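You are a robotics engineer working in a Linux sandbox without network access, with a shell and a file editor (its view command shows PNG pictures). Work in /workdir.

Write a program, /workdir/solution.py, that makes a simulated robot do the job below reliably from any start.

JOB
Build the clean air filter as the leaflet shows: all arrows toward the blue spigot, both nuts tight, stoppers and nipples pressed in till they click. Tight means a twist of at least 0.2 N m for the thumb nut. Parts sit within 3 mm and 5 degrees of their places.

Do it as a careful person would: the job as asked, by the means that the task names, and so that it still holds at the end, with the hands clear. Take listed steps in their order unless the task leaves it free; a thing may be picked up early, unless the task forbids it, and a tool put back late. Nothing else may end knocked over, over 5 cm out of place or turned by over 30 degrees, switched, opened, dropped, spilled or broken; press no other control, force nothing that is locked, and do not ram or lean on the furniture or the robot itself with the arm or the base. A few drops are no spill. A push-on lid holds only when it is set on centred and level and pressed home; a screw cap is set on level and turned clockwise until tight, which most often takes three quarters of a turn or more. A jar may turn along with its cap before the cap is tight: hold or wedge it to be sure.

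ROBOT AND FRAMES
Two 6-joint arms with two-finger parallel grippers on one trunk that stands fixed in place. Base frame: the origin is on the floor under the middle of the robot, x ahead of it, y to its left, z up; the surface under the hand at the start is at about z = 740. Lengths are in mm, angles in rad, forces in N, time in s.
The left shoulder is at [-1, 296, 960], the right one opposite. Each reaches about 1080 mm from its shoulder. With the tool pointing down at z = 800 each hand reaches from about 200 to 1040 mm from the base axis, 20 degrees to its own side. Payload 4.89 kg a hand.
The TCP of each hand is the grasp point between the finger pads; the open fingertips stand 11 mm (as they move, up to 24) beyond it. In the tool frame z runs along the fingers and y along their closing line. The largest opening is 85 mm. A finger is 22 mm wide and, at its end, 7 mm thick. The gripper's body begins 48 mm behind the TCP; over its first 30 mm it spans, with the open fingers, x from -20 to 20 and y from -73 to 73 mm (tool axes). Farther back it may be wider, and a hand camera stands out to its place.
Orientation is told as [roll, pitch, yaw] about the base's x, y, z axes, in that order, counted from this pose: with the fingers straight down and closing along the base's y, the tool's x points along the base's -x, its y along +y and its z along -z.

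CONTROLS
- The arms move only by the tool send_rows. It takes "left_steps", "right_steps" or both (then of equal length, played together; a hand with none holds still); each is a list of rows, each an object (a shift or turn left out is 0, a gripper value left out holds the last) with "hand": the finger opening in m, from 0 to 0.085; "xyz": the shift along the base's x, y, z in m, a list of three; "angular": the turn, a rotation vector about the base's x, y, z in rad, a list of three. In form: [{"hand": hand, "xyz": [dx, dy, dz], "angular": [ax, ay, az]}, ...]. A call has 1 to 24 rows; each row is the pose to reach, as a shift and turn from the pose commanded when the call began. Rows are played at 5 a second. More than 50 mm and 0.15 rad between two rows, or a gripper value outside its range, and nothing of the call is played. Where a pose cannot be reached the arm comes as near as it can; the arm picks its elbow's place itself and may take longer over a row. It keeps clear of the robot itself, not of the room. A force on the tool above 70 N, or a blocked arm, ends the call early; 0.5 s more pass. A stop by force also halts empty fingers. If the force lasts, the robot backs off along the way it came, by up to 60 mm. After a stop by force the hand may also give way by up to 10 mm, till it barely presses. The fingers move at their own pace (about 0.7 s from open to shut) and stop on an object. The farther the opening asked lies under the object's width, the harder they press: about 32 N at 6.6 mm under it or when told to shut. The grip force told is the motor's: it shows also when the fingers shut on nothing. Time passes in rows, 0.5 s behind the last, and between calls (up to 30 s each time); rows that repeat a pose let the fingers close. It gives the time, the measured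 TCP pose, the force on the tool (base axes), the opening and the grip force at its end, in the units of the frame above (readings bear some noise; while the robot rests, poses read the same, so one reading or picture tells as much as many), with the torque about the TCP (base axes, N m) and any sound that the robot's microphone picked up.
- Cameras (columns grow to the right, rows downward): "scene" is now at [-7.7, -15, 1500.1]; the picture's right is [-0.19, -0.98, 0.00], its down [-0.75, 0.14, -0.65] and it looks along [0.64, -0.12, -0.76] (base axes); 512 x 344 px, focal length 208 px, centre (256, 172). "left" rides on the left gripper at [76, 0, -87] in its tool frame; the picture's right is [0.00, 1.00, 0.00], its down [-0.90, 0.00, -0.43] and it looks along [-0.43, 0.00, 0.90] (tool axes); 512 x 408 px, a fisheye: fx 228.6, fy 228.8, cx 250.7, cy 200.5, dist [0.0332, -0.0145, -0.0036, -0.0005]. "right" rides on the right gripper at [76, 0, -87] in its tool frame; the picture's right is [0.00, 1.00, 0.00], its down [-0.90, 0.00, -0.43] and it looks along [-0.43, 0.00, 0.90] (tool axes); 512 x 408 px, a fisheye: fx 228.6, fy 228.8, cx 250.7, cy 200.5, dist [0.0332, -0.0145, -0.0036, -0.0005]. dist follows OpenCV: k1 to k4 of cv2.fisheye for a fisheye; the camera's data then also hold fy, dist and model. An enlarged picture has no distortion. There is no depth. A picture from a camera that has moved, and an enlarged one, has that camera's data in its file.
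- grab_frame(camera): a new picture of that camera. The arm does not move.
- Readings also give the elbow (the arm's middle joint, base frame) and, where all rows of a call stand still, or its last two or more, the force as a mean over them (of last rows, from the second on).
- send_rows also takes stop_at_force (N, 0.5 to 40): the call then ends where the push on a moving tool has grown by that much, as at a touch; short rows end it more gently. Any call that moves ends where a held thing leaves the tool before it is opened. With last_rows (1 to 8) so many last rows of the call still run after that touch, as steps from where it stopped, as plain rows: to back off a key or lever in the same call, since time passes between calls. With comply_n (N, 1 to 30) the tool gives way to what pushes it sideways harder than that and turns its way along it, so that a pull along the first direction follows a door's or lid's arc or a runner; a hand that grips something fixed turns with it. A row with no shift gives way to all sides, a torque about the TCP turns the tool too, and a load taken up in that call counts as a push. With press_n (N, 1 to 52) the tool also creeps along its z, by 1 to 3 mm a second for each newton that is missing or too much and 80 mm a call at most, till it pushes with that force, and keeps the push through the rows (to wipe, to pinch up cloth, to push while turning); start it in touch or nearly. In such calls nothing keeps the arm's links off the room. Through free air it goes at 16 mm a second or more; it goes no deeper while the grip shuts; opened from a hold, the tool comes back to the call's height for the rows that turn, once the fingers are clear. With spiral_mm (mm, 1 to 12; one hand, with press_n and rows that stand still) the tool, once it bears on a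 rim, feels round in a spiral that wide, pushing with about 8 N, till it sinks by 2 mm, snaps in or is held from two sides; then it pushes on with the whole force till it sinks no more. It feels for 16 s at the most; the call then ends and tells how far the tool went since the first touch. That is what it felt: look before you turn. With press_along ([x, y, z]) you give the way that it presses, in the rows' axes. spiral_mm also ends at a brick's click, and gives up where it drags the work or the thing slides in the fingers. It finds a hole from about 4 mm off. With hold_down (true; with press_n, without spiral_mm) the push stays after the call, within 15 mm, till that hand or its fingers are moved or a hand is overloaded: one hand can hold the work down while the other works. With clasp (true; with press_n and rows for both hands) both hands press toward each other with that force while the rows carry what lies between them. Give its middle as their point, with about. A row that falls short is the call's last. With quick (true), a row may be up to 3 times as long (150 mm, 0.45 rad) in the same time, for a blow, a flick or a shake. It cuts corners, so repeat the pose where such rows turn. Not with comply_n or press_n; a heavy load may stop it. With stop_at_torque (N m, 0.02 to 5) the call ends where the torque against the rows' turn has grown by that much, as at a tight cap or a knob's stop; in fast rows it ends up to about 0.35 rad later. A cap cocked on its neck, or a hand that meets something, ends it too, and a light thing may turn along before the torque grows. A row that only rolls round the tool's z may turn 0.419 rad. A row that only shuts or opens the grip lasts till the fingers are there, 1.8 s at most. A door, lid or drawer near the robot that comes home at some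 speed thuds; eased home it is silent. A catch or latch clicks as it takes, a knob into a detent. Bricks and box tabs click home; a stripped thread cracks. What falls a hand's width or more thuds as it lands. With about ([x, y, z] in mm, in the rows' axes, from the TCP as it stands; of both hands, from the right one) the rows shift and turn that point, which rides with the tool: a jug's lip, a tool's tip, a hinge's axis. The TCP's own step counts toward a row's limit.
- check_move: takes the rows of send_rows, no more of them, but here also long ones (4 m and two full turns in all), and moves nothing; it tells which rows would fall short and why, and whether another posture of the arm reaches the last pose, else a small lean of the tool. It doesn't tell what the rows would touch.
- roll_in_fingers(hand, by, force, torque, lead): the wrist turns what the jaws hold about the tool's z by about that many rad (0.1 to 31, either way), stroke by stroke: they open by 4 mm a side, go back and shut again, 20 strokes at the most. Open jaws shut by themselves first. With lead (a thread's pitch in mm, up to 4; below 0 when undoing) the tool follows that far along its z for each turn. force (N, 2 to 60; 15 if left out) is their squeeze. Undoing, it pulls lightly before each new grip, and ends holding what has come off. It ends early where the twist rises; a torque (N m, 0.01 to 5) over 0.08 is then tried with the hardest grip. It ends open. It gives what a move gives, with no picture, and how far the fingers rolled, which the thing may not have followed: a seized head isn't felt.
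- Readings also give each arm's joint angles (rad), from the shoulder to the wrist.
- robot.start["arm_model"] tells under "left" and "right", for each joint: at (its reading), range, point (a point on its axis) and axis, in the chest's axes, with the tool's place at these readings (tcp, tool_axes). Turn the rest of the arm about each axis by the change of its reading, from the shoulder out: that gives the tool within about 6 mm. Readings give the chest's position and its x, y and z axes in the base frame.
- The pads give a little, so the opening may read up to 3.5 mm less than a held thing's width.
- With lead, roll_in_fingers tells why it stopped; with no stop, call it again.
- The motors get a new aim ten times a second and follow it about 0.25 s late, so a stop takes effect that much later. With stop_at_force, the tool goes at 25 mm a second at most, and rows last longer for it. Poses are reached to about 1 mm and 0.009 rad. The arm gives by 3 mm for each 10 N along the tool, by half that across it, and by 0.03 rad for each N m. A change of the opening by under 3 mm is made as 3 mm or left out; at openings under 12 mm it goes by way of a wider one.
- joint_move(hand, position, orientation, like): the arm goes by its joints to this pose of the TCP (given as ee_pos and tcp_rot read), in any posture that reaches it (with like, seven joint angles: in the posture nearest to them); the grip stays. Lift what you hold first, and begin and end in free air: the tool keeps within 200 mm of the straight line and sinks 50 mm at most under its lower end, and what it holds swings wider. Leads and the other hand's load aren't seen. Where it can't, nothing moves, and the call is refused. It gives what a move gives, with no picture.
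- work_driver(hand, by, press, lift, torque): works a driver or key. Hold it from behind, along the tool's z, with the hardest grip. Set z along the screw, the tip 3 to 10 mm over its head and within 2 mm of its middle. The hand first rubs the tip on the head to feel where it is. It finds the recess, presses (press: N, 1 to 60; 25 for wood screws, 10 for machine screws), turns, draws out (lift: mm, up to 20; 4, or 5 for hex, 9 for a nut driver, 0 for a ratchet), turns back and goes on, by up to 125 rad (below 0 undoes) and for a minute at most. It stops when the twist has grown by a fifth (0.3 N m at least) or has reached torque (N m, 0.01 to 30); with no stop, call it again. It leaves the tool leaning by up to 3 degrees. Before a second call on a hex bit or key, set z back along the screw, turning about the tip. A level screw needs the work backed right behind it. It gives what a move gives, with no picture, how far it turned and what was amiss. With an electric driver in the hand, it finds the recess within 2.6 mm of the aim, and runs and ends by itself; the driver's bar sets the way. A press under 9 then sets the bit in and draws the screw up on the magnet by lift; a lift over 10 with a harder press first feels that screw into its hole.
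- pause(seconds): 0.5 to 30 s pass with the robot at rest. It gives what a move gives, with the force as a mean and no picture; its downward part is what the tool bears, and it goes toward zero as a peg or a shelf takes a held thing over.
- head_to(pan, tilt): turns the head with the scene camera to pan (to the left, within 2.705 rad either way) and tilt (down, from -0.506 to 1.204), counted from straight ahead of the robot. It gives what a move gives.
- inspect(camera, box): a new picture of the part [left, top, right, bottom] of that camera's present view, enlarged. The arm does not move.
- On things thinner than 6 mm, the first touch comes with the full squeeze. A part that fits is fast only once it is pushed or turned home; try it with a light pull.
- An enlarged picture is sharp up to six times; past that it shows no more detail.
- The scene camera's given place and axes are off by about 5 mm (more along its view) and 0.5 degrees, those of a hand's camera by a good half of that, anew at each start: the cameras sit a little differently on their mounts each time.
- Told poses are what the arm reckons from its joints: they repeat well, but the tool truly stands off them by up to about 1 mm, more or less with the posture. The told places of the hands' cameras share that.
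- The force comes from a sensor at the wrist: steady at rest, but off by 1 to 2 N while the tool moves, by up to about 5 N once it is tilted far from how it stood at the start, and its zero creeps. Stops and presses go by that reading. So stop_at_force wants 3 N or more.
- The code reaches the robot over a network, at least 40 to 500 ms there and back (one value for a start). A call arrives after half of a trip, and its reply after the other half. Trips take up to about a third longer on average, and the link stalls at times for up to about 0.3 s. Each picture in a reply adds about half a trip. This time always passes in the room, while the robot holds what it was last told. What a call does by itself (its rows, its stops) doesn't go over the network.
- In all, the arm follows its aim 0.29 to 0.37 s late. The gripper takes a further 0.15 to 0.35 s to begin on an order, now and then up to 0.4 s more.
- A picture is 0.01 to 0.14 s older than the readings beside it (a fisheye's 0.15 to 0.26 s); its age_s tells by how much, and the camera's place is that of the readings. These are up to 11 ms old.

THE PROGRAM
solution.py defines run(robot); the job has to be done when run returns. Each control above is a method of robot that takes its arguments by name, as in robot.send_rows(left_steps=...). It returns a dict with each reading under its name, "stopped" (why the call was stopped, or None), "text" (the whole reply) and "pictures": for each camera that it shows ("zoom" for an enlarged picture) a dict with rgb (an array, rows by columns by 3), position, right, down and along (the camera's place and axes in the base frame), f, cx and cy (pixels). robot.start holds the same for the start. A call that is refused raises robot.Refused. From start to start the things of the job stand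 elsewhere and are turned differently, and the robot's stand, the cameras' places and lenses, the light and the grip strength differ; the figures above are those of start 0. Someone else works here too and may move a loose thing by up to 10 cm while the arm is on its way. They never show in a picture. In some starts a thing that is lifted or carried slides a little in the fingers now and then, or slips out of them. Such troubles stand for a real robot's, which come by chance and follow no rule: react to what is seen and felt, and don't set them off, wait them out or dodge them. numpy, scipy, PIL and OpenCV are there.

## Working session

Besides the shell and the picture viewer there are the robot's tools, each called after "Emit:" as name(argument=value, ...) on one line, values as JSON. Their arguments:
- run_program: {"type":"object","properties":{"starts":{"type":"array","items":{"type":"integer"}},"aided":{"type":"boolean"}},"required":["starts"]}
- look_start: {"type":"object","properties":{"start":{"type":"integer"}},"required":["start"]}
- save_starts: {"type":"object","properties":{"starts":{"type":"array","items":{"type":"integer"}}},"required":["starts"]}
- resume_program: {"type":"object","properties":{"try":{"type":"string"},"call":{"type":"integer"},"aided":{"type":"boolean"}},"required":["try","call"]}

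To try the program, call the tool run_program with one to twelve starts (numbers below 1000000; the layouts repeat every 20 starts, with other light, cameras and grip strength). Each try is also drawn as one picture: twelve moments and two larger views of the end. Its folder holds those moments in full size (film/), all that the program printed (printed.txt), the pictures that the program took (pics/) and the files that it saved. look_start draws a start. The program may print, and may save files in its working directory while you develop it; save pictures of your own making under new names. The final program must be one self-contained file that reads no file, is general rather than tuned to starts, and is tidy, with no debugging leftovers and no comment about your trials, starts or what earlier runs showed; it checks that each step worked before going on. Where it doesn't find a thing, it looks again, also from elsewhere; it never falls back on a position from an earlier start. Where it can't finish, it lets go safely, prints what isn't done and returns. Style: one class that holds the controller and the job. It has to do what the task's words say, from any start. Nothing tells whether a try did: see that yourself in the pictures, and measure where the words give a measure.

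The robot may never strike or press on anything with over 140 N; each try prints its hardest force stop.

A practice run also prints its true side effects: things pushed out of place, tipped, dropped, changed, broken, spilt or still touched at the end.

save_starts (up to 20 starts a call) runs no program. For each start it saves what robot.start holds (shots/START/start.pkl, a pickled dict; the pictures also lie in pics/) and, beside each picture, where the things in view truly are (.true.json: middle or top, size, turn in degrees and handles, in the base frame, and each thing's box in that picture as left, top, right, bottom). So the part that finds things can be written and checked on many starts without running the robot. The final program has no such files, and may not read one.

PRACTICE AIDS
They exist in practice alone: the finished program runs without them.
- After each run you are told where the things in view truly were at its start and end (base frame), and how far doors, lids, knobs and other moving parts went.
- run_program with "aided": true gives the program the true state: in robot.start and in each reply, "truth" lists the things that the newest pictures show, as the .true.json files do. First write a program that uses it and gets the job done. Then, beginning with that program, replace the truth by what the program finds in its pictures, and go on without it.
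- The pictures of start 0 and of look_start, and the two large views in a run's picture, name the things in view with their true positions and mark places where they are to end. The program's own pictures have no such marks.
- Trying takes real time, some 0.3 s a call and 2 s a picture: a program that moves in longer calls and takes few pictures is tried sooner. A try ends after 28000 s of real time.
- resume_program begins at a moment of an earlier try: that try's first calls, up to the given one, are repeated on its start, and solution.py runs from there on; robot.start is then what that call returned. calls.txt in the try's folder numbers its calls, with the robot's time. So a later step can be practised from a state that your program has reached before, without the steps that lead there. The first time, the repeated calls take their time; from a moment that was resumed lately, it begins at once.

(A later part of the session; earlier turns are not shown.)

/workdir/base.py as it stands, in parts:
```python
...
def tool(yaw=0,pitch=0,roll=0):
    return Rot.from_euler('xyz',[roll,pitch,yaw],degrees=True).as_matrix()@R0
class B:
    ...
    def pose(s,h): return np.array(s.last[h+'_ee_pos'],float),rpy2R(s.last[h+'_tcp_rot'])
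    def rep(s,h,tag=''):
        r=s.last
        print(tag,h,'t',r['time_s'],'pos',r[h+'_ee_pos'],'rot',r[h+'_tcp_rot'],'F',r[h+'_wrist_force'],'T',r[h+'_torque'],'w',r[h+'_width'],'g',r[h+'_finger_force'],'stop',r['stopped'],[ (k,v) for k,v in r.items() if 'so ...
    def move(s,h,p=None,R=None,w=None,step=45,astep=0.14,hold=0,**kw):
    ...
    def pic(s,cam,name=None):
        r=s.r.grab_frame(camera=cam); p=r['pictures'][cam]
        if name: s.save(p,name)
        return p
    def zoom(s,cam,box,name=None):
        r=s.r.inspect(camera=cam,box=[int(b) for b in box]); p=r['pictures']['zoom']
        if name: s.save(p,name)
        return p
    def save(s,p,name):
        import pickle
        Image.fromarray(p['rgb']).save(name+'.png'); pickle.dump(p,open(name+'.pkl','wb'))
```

View /workdir/v/sc0.png

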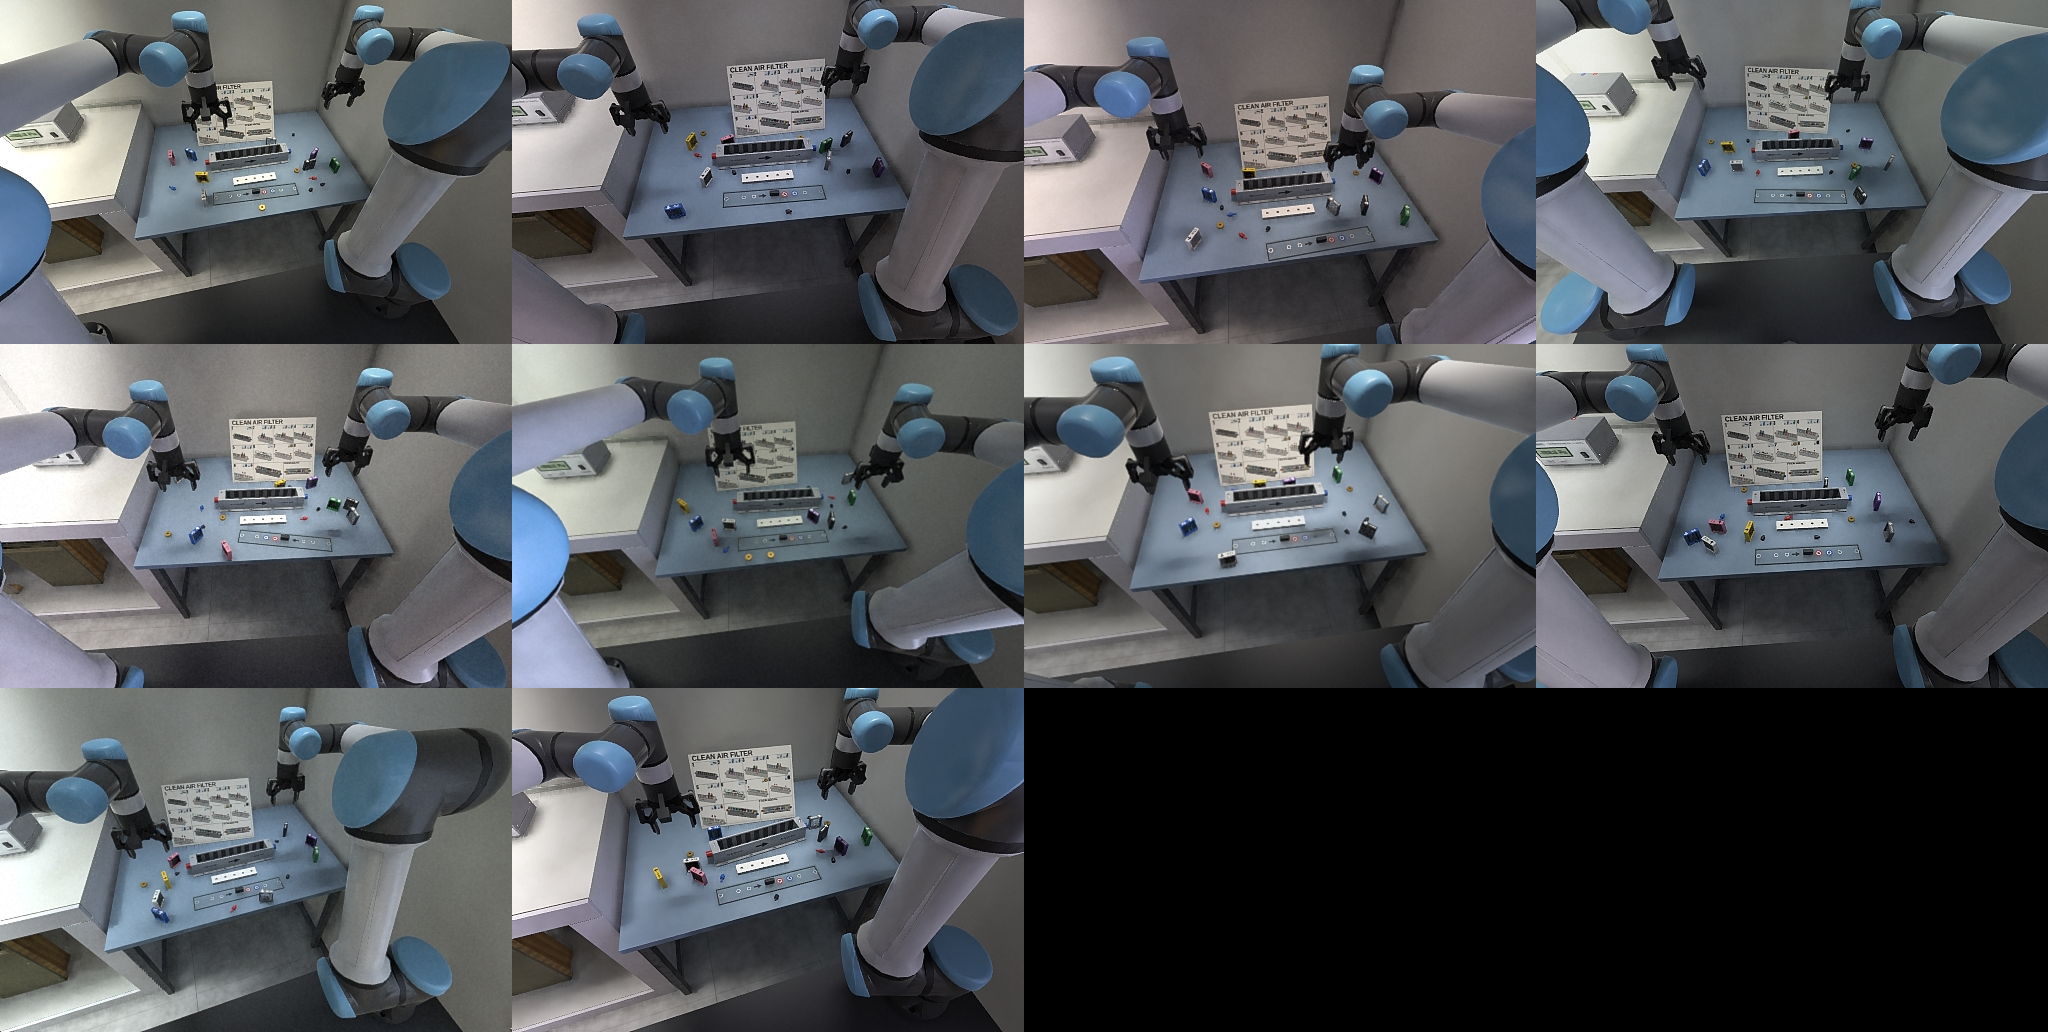

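View /workdir/v/sc1.png

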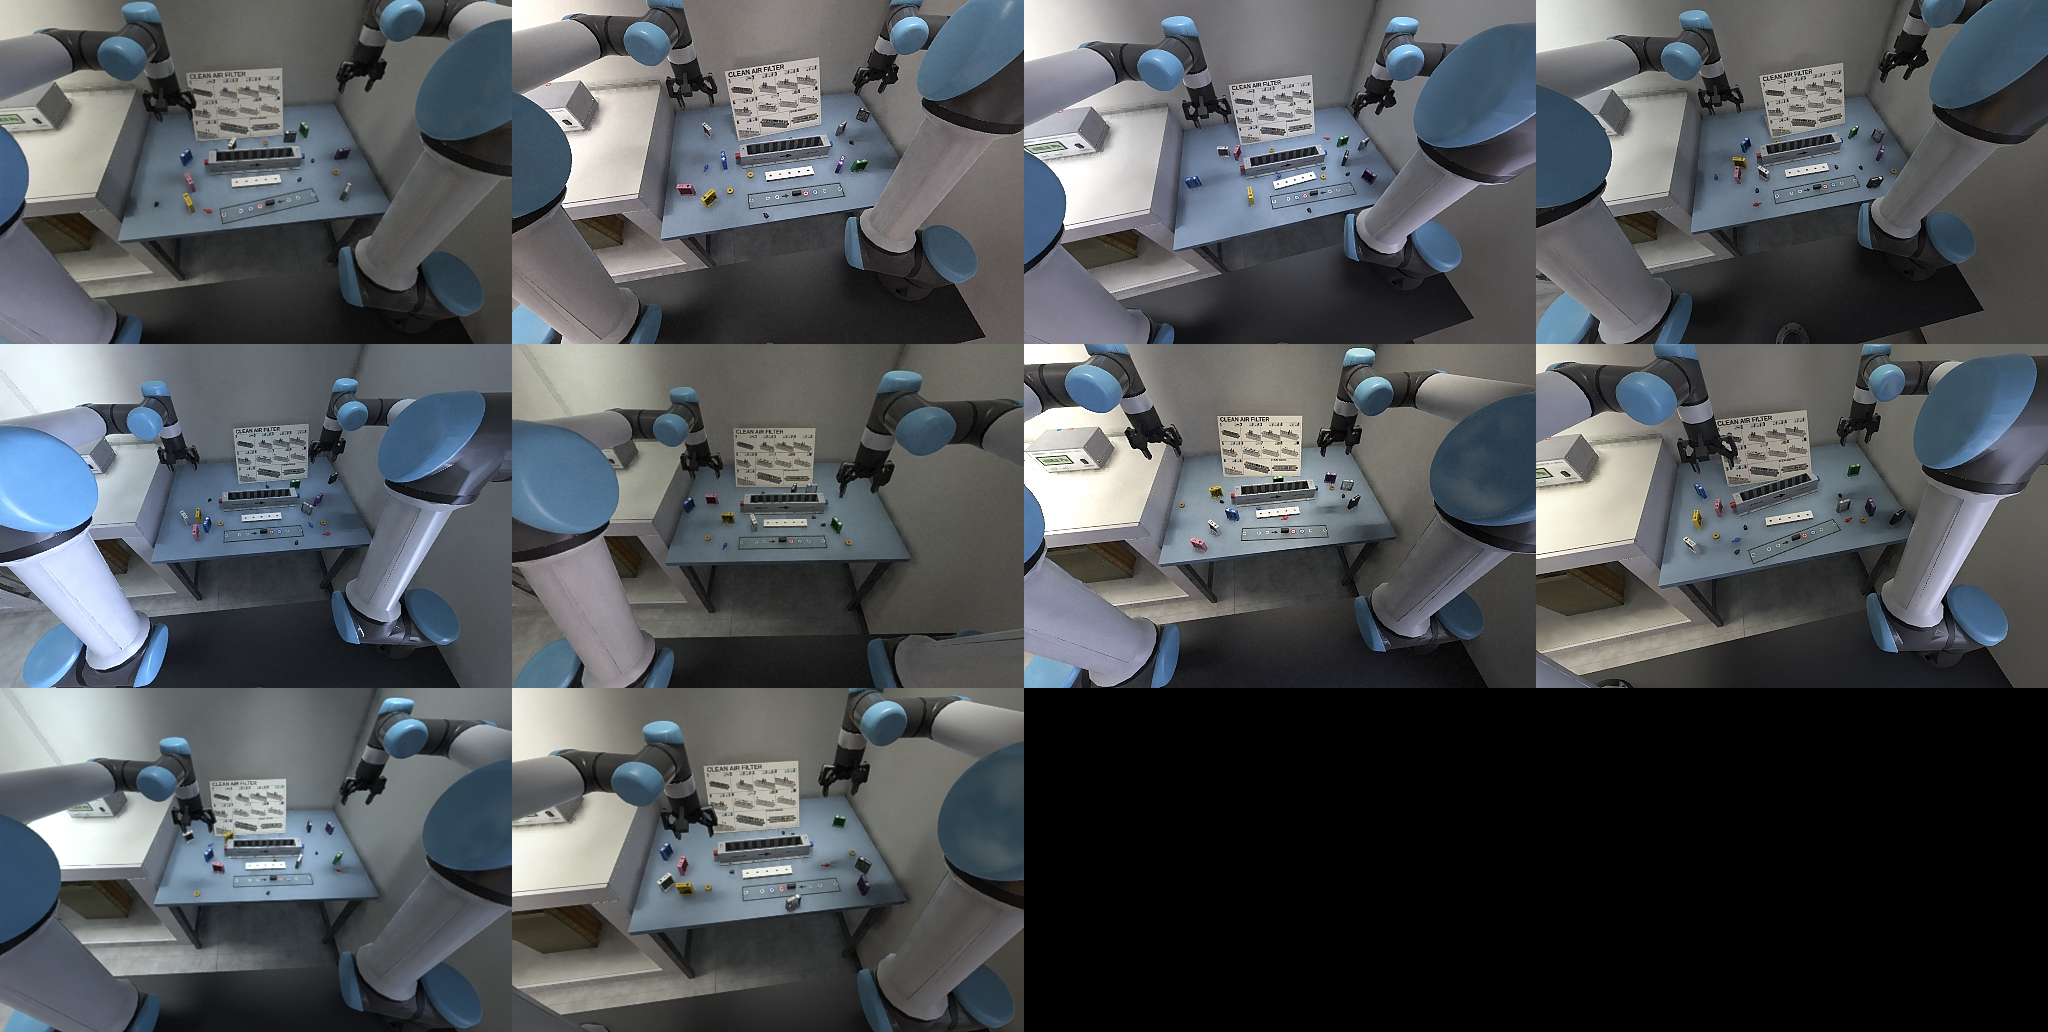

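```bash
cd /workdir; cat >> base.py <<'E'
def project(p,P):
    P=np.asarray(P,float); M=np.stack([p['right'],p['down'],p['along']],1)
    c=(P-p['position'])@M
    if p.get('model')=='fisheye':
        r=np.hypot(c[...,0],c[...,1]); th=np.arctan2(r,c[...,2]); k=p['dist']; t2=th*th
        td=th*(1+t2*(k[0]+t2*(k[1]+t2*(k[2]+t2*k[3])))); sc=td/np.maximum(r,1e-9)
        return np.stack([p['cx']+p['f']*c[...,0]*sc,p['cy']+p['fy']*c[...,1]*sc],-1)
    return np.stack([p['cx']+p['f']*c[...,0]/c[...,2],p['cy']+p.get('fy',p['f'])*c[...,1]/c[...,2]],-1)
def ray(p,uv):
    uv=np.asarray(uv,float); M=np.stack([p['right'],p['down'],p['along']],1)
    x=(uv[...,0]-p['cx'])/p['f']; y=(uv[...,1]-p['cy'])/p.get('fy',p['f'])
    if p.get('model')=='fisheye':
        td=np.hypot(x,y); th=td.copy(); k=p['dist']
        for _ in range(8):
            t2=th*th; th=td/(1+t2*(k[0]+t2*(k[1]+t2*(k[2]+t2*k[3]))))
        sc=np.sin(th)/np.maximum(td,1e-9); d=np.stack([x*sc,y*sc,np.cos(th)],-1)
    else:
        d=np.stack([x,y,np.ones_like(x)],-1); d/=np.linalg.norm(d,axis=-1,keepdims=True)
    return d@M.T
def onz(p,uv,z):
    d=ray(p,uv); return p['position']+d*((z-p['position'][2])/d[...,2])[...,None]
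def ortho(p,x0,x1,y0,y1,z,res):
    # rows: x from x1 down to x0 ; cols: y from y1 down to y0 (as the robot sees it)
    X,Y=np.meshgrid(np.arange(x1,x0,-res),np.arange(y1,y0,-res),indexing='ij')
    uv=project(p,np.stack([X,Y,np.full_like(X,z)],-1)).astype('f4')
    return cv2.remap(p['rgb'],uv[...,0],uv[...,1],cv2.INTER_CUBIC)
def lookzoom(b,h,P,rad,name=None):
    pos,R=b.pose(h)
    cam=dict(position=pos+R@np.array([76,0,-87.]),right=R@np.array([0,1,0.]),down=R@np.array([-.9024,0,-.4307]),along=R@np.array([-.4307,0,.9024]),f=228.6,fy=228.8,cx=250.7,cy=200.5,dist=[0.0332,-0.0145,-0.0036,-0.0005],model='fisheye')
    uv=project(cam,P); r=228.6*rad/np.linalg.norm(cam['position']-P)
    return b.zoom(h,[max(0,uv[0]-r),max(0,uv[1]-r),min(512,uv[0]+r),min(408,uv[1]+r)],name)
def camat(b,h,P,dist,yaw=0,lean=0):
    # camera axis through P, leaning by lean deg from vertical
    R=tool(yaw,25.5-lean); a=R@np.array([-.4307,0,.9024]); c=np.array(P)-a*dist
    b.move(h,c-R@np.array([76,0,-87.]),R,hold=2)
E
cat > main.py <<'E'
def run(robot):
    b=B(robot)
    b.move('left',[460,330,1100])
    h='right'
    for i,y in enumerate([-290,-210,-126,-42,38]):
        camat(b,h,[715,y,812],200); b.rep(h); b.pic(h,f'H{i}'); lookzoom(b,h,np.array([715,y,812]),55,f'Hz{i}')
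    for i,y in enumerate([-290,-126,38]):
        camat(b,h,[715,y,812],200,0,55); b.rep(h); b.pic(h,f'S{i}'); lookzoom(b,h,np.array([715,y,812]),55,f'Sz{i}')
    for i,y in enumerate([-290,-210,-121,-42,38]):
        camat(b,h,[514,y,745],200); b.rep(h); b.pic(h,f'C{i}'); lookzoom(b,h,np.array([514,y,745]),55,f'Cz{i}')
    for n,P in dict(cov=[514,-121,755],nut=[434,-132,747],nip=[547,-402,748],stop=[504,-434,748],blk=[600,-180,750],car=[588,-523,770]).items():
        b.move(h,b.cmd[h][0]+[0,0,40])
        camat(b,h,P,200); b.pic(h,f'T{n}'); lookzoom(b,h,np.array(P),40,f'Tz{n}')
        camat(b,h,P,220,0,60); b.rep(h); b.pic(h,f'O{n}'); lookzoom(b,h,np.array(P),40,f'Oz{n}')
E
cat base.py main.py > solution.py
```

```text
(no output)
```

Emit:
run_program(starts=[0])

```text
start 0: the program ran to its end; ended at 90 s after 82 calls; force stops 0; side effects: none; picture: runs/004_start0/film.png
truly, at the start (base frame, mm): filter housing middle [715.0, -126.0, 783.0], turned -90.0 degrees; mesh guard middle [809.0, -261.0, 770.0], turned -28.0 degrees; coarse cartridge middle [790.0, 159.0, 770.0], turned 138.0 degrees; medium cartridge middle [588.0, -523.0, 770.0], turned 95.0 degrees; fine cartridge middle [784.0, 252.0, 770.0], turned -85.0 degrees; carbon cartridge middle [615.0, -404.0, 770.0], turned -173.0 degrees; absolute cartridge middle [513.0, 101.0, 770.0], turned -88.0 degrees; safety cartridge middle [674.0, -450.0, 770.0], turned 40.0 degrees; flow straightener middle [629.0, 106.0, 770.0], turned -12.0 degrees; housing cover middle [514.0, -121.0, 755.0], turned -92.0 degrees; blanking stopper middle [487.0, -370.0, 748.0], turned -51.0 degrees; blanking stopper middle [874.0, -410.0, 748.0], turned -24.0 degrees; pressure nipple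 middle [547.0, -402.0, 748.0], turned 82.0 degrees; pressure nipple middle [610.0, 245.0, 748.0], turned 55.0 degrees; blanking stopper middle [504.0, -434.0, 748.0], turned -75.0 degrees; thumb nut middle [434.0, -132.0, 747.0], turned -75.0 degrees
truly, at the end (base frame, mm): filter housing middle [715.0, -126.0, 783.0], turned -90.0 degrees; mesh guard middle [809.0, -261.0, 770.0], turned -28.0 degrees; coarse cartridge middle [790.0, 159.0, 770.0], turned 138.0 degrees; medium cartridge middle [588.0, -523.0, 770.0], turned 95.0 degrees; fine cartridge middle [784.0, 252.0, 770.0], turned -85.0 degrees; carbon cartridge middle [615.0, -404.0, 770.0], turned -173.0 degrees; absolute cartridge middle [513.0, 101.0, 770.0], turned -88.0 degrees; safety cartridge middle [674.0, -450.0, 770.0], turned 40.0 degrees; flow straightener middle [629.0, 106.0, 770.0], turned -12.0 degrees; housing cover middle [514.0, -121.0, 755.0], turned -92.0 degrees; blanking stopper middle [487.0, -370.0, 748.0], turned -51.0 degrees; blanking stopper middle [874.0, -410.0, 748.0], turned -24.0 degrees; pressure nipple middle [547.0, -402.0, 748.0], turned 82.0 degrees; pressure nipple middle [610.0, 245.0, 748.0], turned 55.0 degrees; blanking stopper middle [504.0, -434.0, 748.0], turned -75.0 degrees; thumb nut middle [434.0, -132.0, 747.0], turned -75.0 degrees
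top None []
 right t 7.6 pos [746.3, -209.7, 900.9] rot [-0.003, 0.443, -0.002] F [-0.4, 0.4, -0.6] T [-0.07, -0.05, 0.03] w 85.1 g 0.1 stop None []
 right t 10.0 pos [745.9, -125.7, 900.5] rot [-0.003, 0.443, -0.002] F [-0.8, 0.1, -0.5] T [-0.01, -0.11, 0.0] w 85.1 g 0.1 stop None []
 right t 12.5 pos [745.5, -42.0, 900.4] rot [0.004, 0.447, 0.002] F [-0.8, 0.4, -0.1] T [-0.05, -0.13, 0.02] w 85.1 g 0.0 stop None []
 right t 15.0 pos [744.8, 0.9, 900.2] rot [0.003, 0.442, 0.002] F [-0.8, 0.3, -0.6] T [-0.06, -0.08, 0.02] w 85.1 g 0.1 stop None []
 right t 19.2 pos [658.7, -326.6, 888.0] rot [0.0, -0.519, 0.004] F [0.6, 0.5, 0.7] T [-0.05, 0.16, -0.04] w 85.1 g 0.0 stop None []
 right t 22.1 pos [659.0, -162.8, 887.6] rot [0.0, -0.519, 0.004] F [0.8, -0.2, 1.1] T [0.05, 0.19, 0.0] w 85.1 g 0.0 stop None []
 right t 25.0 pos [659.0, 1.4, 888.0] rot [0.0, -0.519, 0.004] F [0.5, -0.1, 0.3] T [0.04, 0.1, 0.01] w 85.1 g 0.0 stop None []
 right t 28.6 pos [543.6, -327.0, 833.3] rot [0.004, 0.44, 0.0] F [-0.4, 0.9, 0.0] T [-0.13, -0.06, 0.06] w 85.1 g 0.0 stop None []
 right t 31.1 pos [543.7, -246.8, 833.5] rot [0.004, 0.44, 0.0] F [-0.7, 0.9, -0.4] T [-0.14, -0.09, 0.06] w 85.1 g 0.1 stop None []
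 right t 33.5 pos [544.1, -157.5, 833.3] rot [0.004, 0.44, 0.0] F [-0.7, 0.8, -0.4] T [-0.11, -0.1, 0.05] w 85.1 g 0.0 stop None []
 right t 36.1 pos [543.8, -78.8, 833.8] rot [0.004, 0.44, 0.0] F [-0.5, -0.3, 0.0] T [0.03, -0.1, -0.01] w 85.1 g 0.0 stop None []
 right t 39.0 pos [544.1, 0.9, 833.0] rot [0.004, 0.44, 0.0] F [-0.4, 0.1, -0.9] T [-0.03, -0.03, 0.0] w 85.1 g 0.0 stop None []
 right t 47.1 pos [434.2, -157.9, 836.1] rot [0.004, -0.604, 0.002] F [1.1, 0.3, 0.6] T [-0.01, 0.21, -0.02] w 85.1 g 0.1 stop None []
 right t 55.4 pos [354.4, -168.8, 828.3] rot [0.002, -0.604, 0.003] F [1.3, 0.2, 0.4] T [0.01, 0.2, -0.02] w 85.1 g 0.0 stop None []
 right t 63.7 pos [468.5, -438.8, 828.9] rot [-0.002, -0.597, 0.0] F [1.0, -0.2, 0.7] T [0.04, 0.19, 0.01] w 85.1 g 0.2 stop None []
 right t 72.0 pos [438.0, -471.3, 830.2] rot [0.004, -0.48, 0.0] F [-0.1, -0.2, 0.2] T [0.06, 0.02, 0.0] w 85.1 g 0.1 stop None []
 right t 80.3 pos [533.4, -217.2, 831.8] rot [0.002, -0.478, 0.005] F [1.4, 0.2, 0.7] T [-0.01, 0.23, -0.01] w 85.1 g 0.0 stop None []
STOP stopped in row 9 (right hand): the arm was blocked; the commanded pose is now the measured one
 right t 89.3 pos [509.2, -522.6, 851.3] rot [0.0, -0.604, 0.0] F [1.1, 0.1, 0.5] T [0.01, 0.18, -0.01] w 85.1 g 0.2 stop None []
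```

```bash
cd /workdir; head -5 runs/004_start0/printed.txt; head -8 runs/004_start0/calls.txt; cat > sheet.py <<'E'
import sys
from PIL import Image
out=sys.argv[1]; n=int(sys.argv[2]); fs=sys.argv[3:]
ims=[Image.open(f).convert('RGB') for f in fs]
w=max(i.width for i in ims); h=max(i.height for i in ims)
M=Image.new('RGB',(w*n,h*((len(ims)+n-1)//n)))
for k,i in enumerate(ims): M.paste(i,((k%n)*w,(k//n)*h))
M.save(out)
E
cd runs/004_start0; python3 ../../sheet.py ../../v/a.png 4 Hz0.png Hz2.png Hz4.png Sz0.png Cz0.png Cz1.png Cz2.png Cz3.png Tzcov.png Ozcov.png Tzblk.png Ozblk.png;  python3 ../../sheet.py ../../v/b.png 4 Tznut.png Oznut.png Tznip.png Oznip.png Tzstop.png Ozstop.png Tzcar.png Ozcar.png
```

```text
 right t 5.1 pos [746.2, -290.0, 900.7] rot [-0.003, 0.443, -0.002] F [-0.9, 0.6, 0.2] T [-0.09, -0.15, 0.04] w 85.1 g 0.1 stop None []
 right t 7.6 pos [746.3, -209.7, 900.9] rot [-0.003, 0.443, -0.002] F [-0.4, 0.4, -0.6] T [-0.07, -0.05, 0.03] w 85.1 g 0.1 stop None []
 right t 10.0 pos [745.9, -125.7, 900.5] rot [-0.003, 0.443, -0.002] F [-0.8, 0.1, -0.5] T [-0.01, -0.11, 0.0] w 85.1 g 0.1 stop None []
 right t 12.5 pos [745.5, -42.0, 900.4] rot [0.004, 0.447, 0.002] F [-0.8, 0.4, -0.1] T [-0.05, -0.13, 0.02] w 85.1 g 0.0 stop None []
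 right t 15.0 pos [744.8, 0.9, 900.2] rot [0.003, 0.442, 0.002] F [-0.8, 0.3, -0.6] T [-0.06, -0.08, 0.02] w 85.1 g 0.1 stop None []
1 2.4 s send_rows
2 5.1 s send_rows
3 5.3 s grab_frame
4 5.6 s inspect
5 7.6 s send_rows
6 7.8 s grab_frame
7 8.1 s inspect
8 10.0 s send_rows
```

View /workdir/v/a.png

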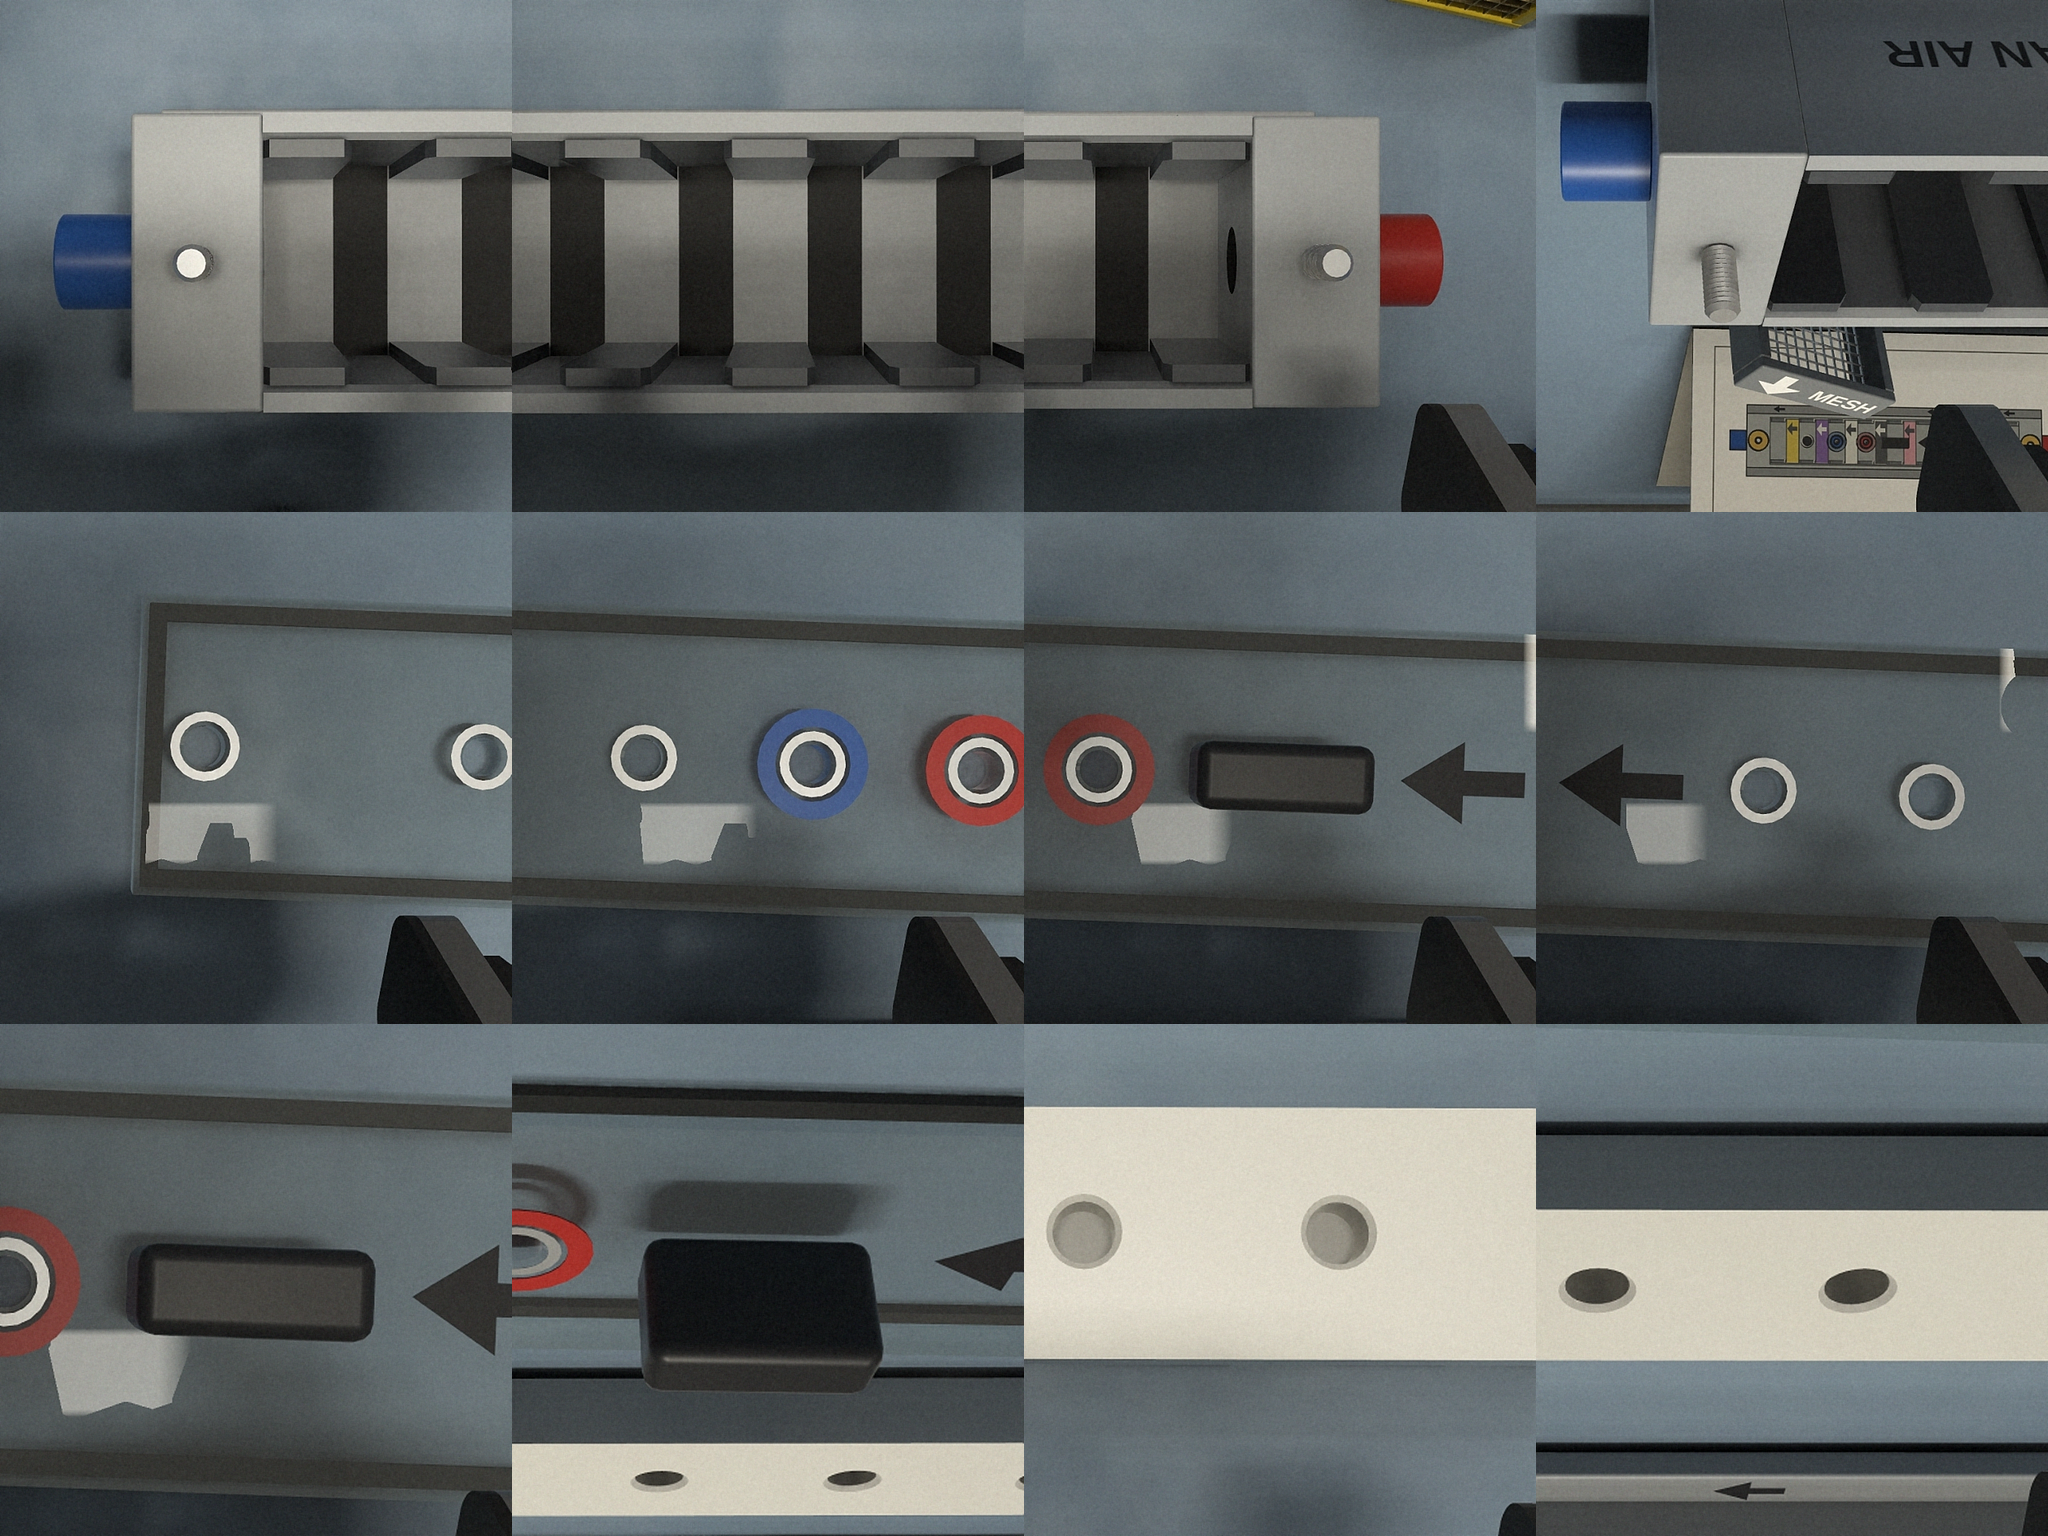

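View /workdir/v/b.png

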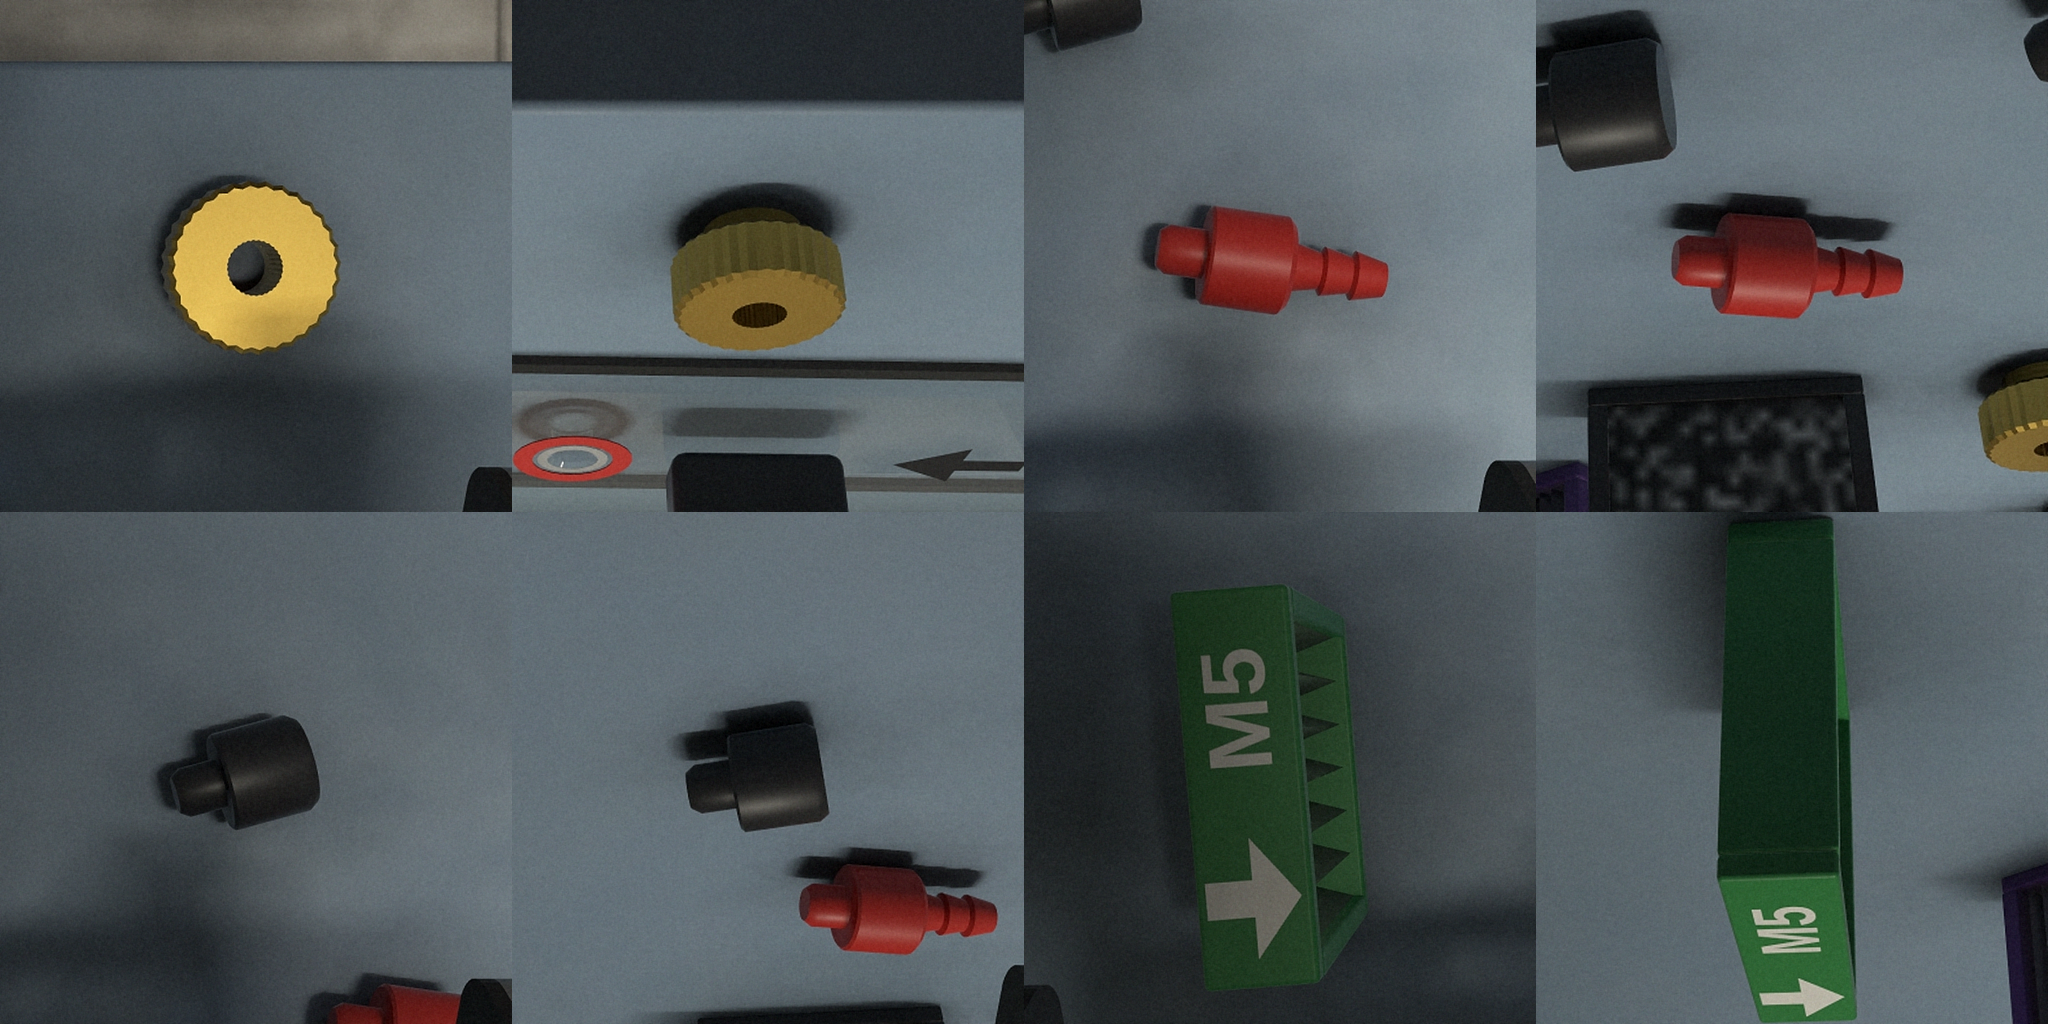

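```bash
cd /workdir; cat > meas.py <<'E'
import pickle,numpy as np,cv2
from base import *
L=lambda n:pickle.load(open(f'runs/004_start0/{n}.pkl','rb'))
def tri(obs):
    A=np.zeros((3,3));b=np.zeros(3)
    for n,uv in obs:
        p=L(n); d=ray(p,uv); M=np.eye(3)-np.outer(d,d); A+=M; b+=M@p['position']
    return np.linalg.solve(A,b)
np.set_printoptions(precision=1,suppress=True)
print('stud top',tri([('Hz0',(191,263)),('Sz0',(1722-1536,316))]))
print('stud base',tri([('Hz0',(194,263)),('Sz0',(1718-1536,251))]))
print('corner near',tri([('Hz0',(133,115)),('Sz0',(1659-1536,153))]),tri([('Hz0',(262,115)),('Sz0',(1807-1536,152))]))
print('corner far',tri([('Hz0',(133,410)),('Sz0',(1651-1536,325))]),tri([('Hz0',(262,411)),('Sz0',(1764-1536,326))]))
print('red stud',onz(L('Hz4'),(1336-1024,263),826))
print('cover arrow tip',tri([('Tzcov',(412,1297-1024)),('Ozcov',(935-512,1262-1024))]))
print('handle top',tri([('Tzcov',(152,1322-1024)),('Ozcov',(660-512,1385-1024))]),tri([('Tzcov',(152,1259-1024)),('Ozcov',(660-512,1360-1024))]))
print('blk hole',tri([('Tzblk',(1084-1024,1231-1024)),('Ozblk',(1597-1536,1290-1024))]),tri([('Tzblk',(1339-1024,1232-1024)),('Ozblk',(1857-1536,1290-1024))]))
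print('nut',tri([('Tznut',(255,268)),('Oznut',(760-512,315))]))
for n,us in dict(Cz0=[(205,745-512),(484,757-512)],Cz1=[(643-512,758-512),(812-512,764-512),(981-512,770-512)],Cz2=[(1099-1024,769-512)],Cz3=[(1763-1536,790-512),(1931-1536,796-512)]).items():
    print(n,[onz(L(n),u,748) for u in us])
for n in ['Hz0','Hz1','Hz2','Hz3','Hz4']:
    p=L(n); print(n,p['position'],p['f'])
rows=[]
def grid(im,x1,y1,res,st=10):
    im=im.copy()
    for k in range(0,int(im.shape[1]*res),st):
        cv2.line(im,(int(k/res),0),(int(k/res),8),(255,255,0),1)
        if k%20==0: cv2.putText(im,str(int(y1-k)),(int(k/res)-14,22),0,0.4,(255,255,0))
    return im
def mos(ns,x0,x1,y0,y1,z,res):
    out=0;ws=0
    for n in ns:
        p=L(n); o=ortho(p,x0,x1,y0,y1,z,res).astype(float); Y=np.arange(y1,y0,-res)
        w=np.exp(-((Y-p['position'][1])/8)**2/10)[None,:,None]*(o.sum(-1,keepdims=True)>0)+1e-30; out=out+o*w; ws=ws+w
    return grid((out/ws).astype('u1'),x1,y1,res)
a=mos(['Hz0','Hz1','Hz2','Hz3','Hz4'],670,760,-350,100,808,0.25)
b=mos(['Cz0','Cz1','Cz2','Cz3','Cz4'],470,560,-350,100,748,0.25)
Image.fromarray(np.vstack([a,b])).save('v/a.png')
E
python3 meas.py
```

```text
stud top [ 716.  -304.4  826.8]
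stud base [ 716.  -304.7  809.1]
corner near [ 682.2 -319.2  808.4] [ 682.2 -289.3  808.1]
corner far [ 749.6 -319.   809.7] [ 749.8 -289.2  809.9]
red stud [716.2  50.  826. ]
cover arrow tip [516.7 -92.6 748.9]
handle top [ 519.9 -138.4  769.5] [ 510.4 -138.8  769.9]
blk hole [ 593.  -211.8  756.7] [ 593.1 -171.5  756.7]
nut [ 435.5 -133.5  755.9]
Cz0 [array([ 508.1, -299.4,  748. ]), array([ 511. , -235.9,  748. ])]
Cz1 [array([ 511.1, -237. ,  748. ]), array([ 512.6, -198.6,  748. ]), array([ 514.1, -160.1,  748. ])]
Cz2 [array([ 514. , -160.8,  748. ])]
Cz3 [array([518.8, -46.8, 748. ]), array([520.3,  -8.6, 748. ])]
Hz0 [ 714.6 -290.  1011.8] 886.8
Hz1 [ 714.6 -210.1 1012. ] 886.0
Hz2 [ 714.4 -126.3 1011.7] 886.0
Hz3 [ 714.3  -42.5 1012. ] 886.0
Hz4 [ 713.3   -0.  1011.3] 863.2
```

View /workdir/v/a.png

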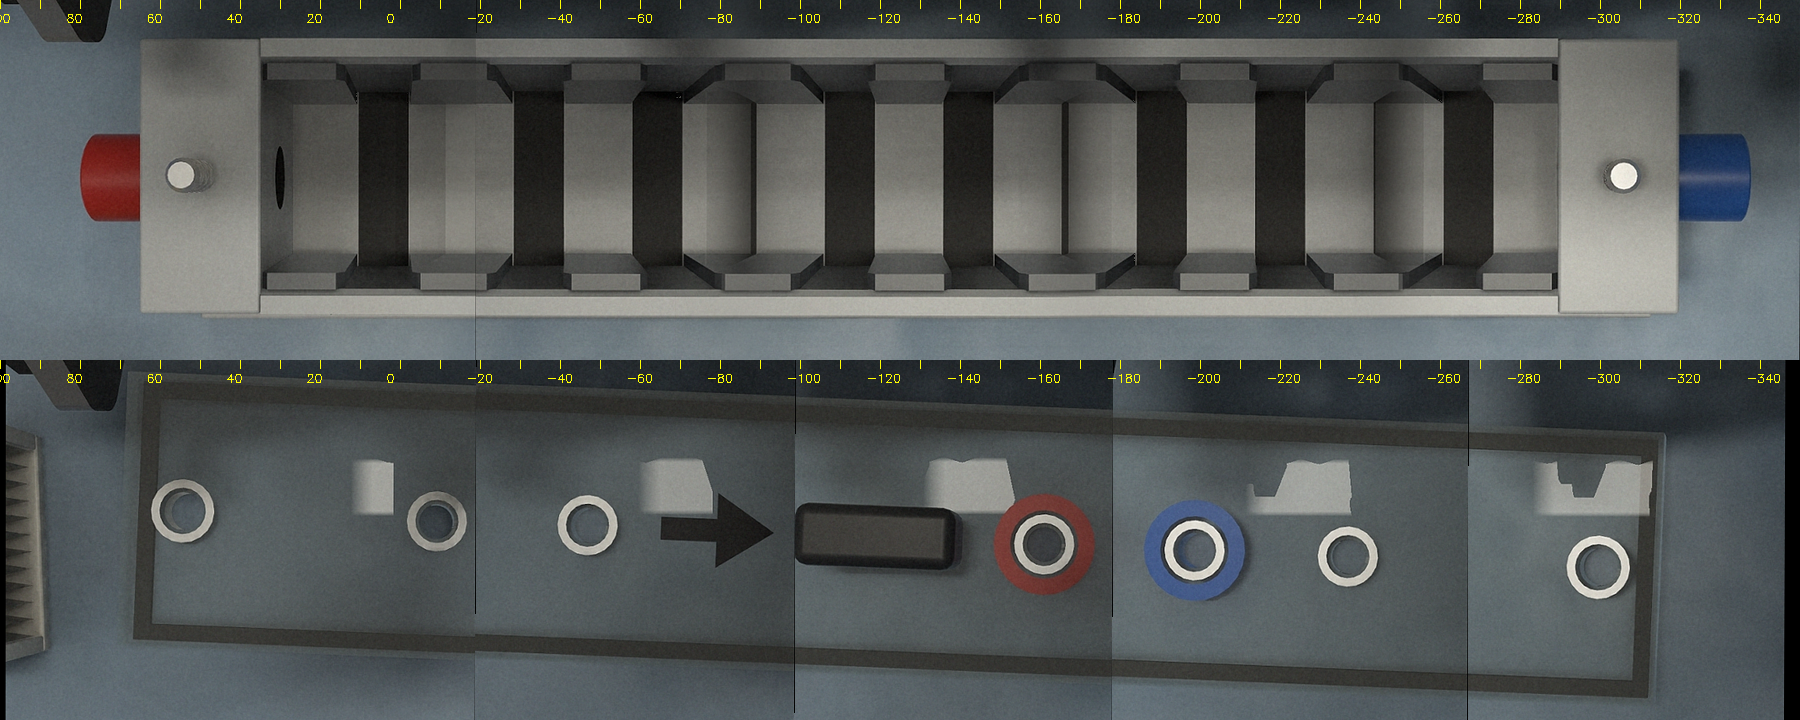

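```bash
cd /workdir
cat > room.py <<'E'
import pickle,numpy as np,cv2,json
from base import *
ims=[]
for s in [0,4,9,12,17,10]:
    st=pickle.load(open(f'shots/{s}/start.pkl','rb'))
    o=ortho(st['pictures']['scene'],250,1250,-750,650,740,2.0).copy()
    for x in range(300,1250,100): cv2.line(o,(0,(1250-x)//2),(700,(1250-x)//2),(255,255,0),1) if x%200==0 else None; cv2.putText(o,str(x),(0,(1250-x)//2),0,.4,(255,0,0))
    for y in range(-600,650,200): cv2.line(o,((650-y)//2,0),((650-y)//2,500),(255,255,0),1); cv2.putText(o,str(y),((650-y)//2,12),0,.4,(255,0,0))
    ims.append(o)
Image.fromarray(np.vstack([np.hstack(ims[:3]),np.hstack(ims[3:])])).save('v/a.png')
E
python3 room.py
```

```text
(no output)
```

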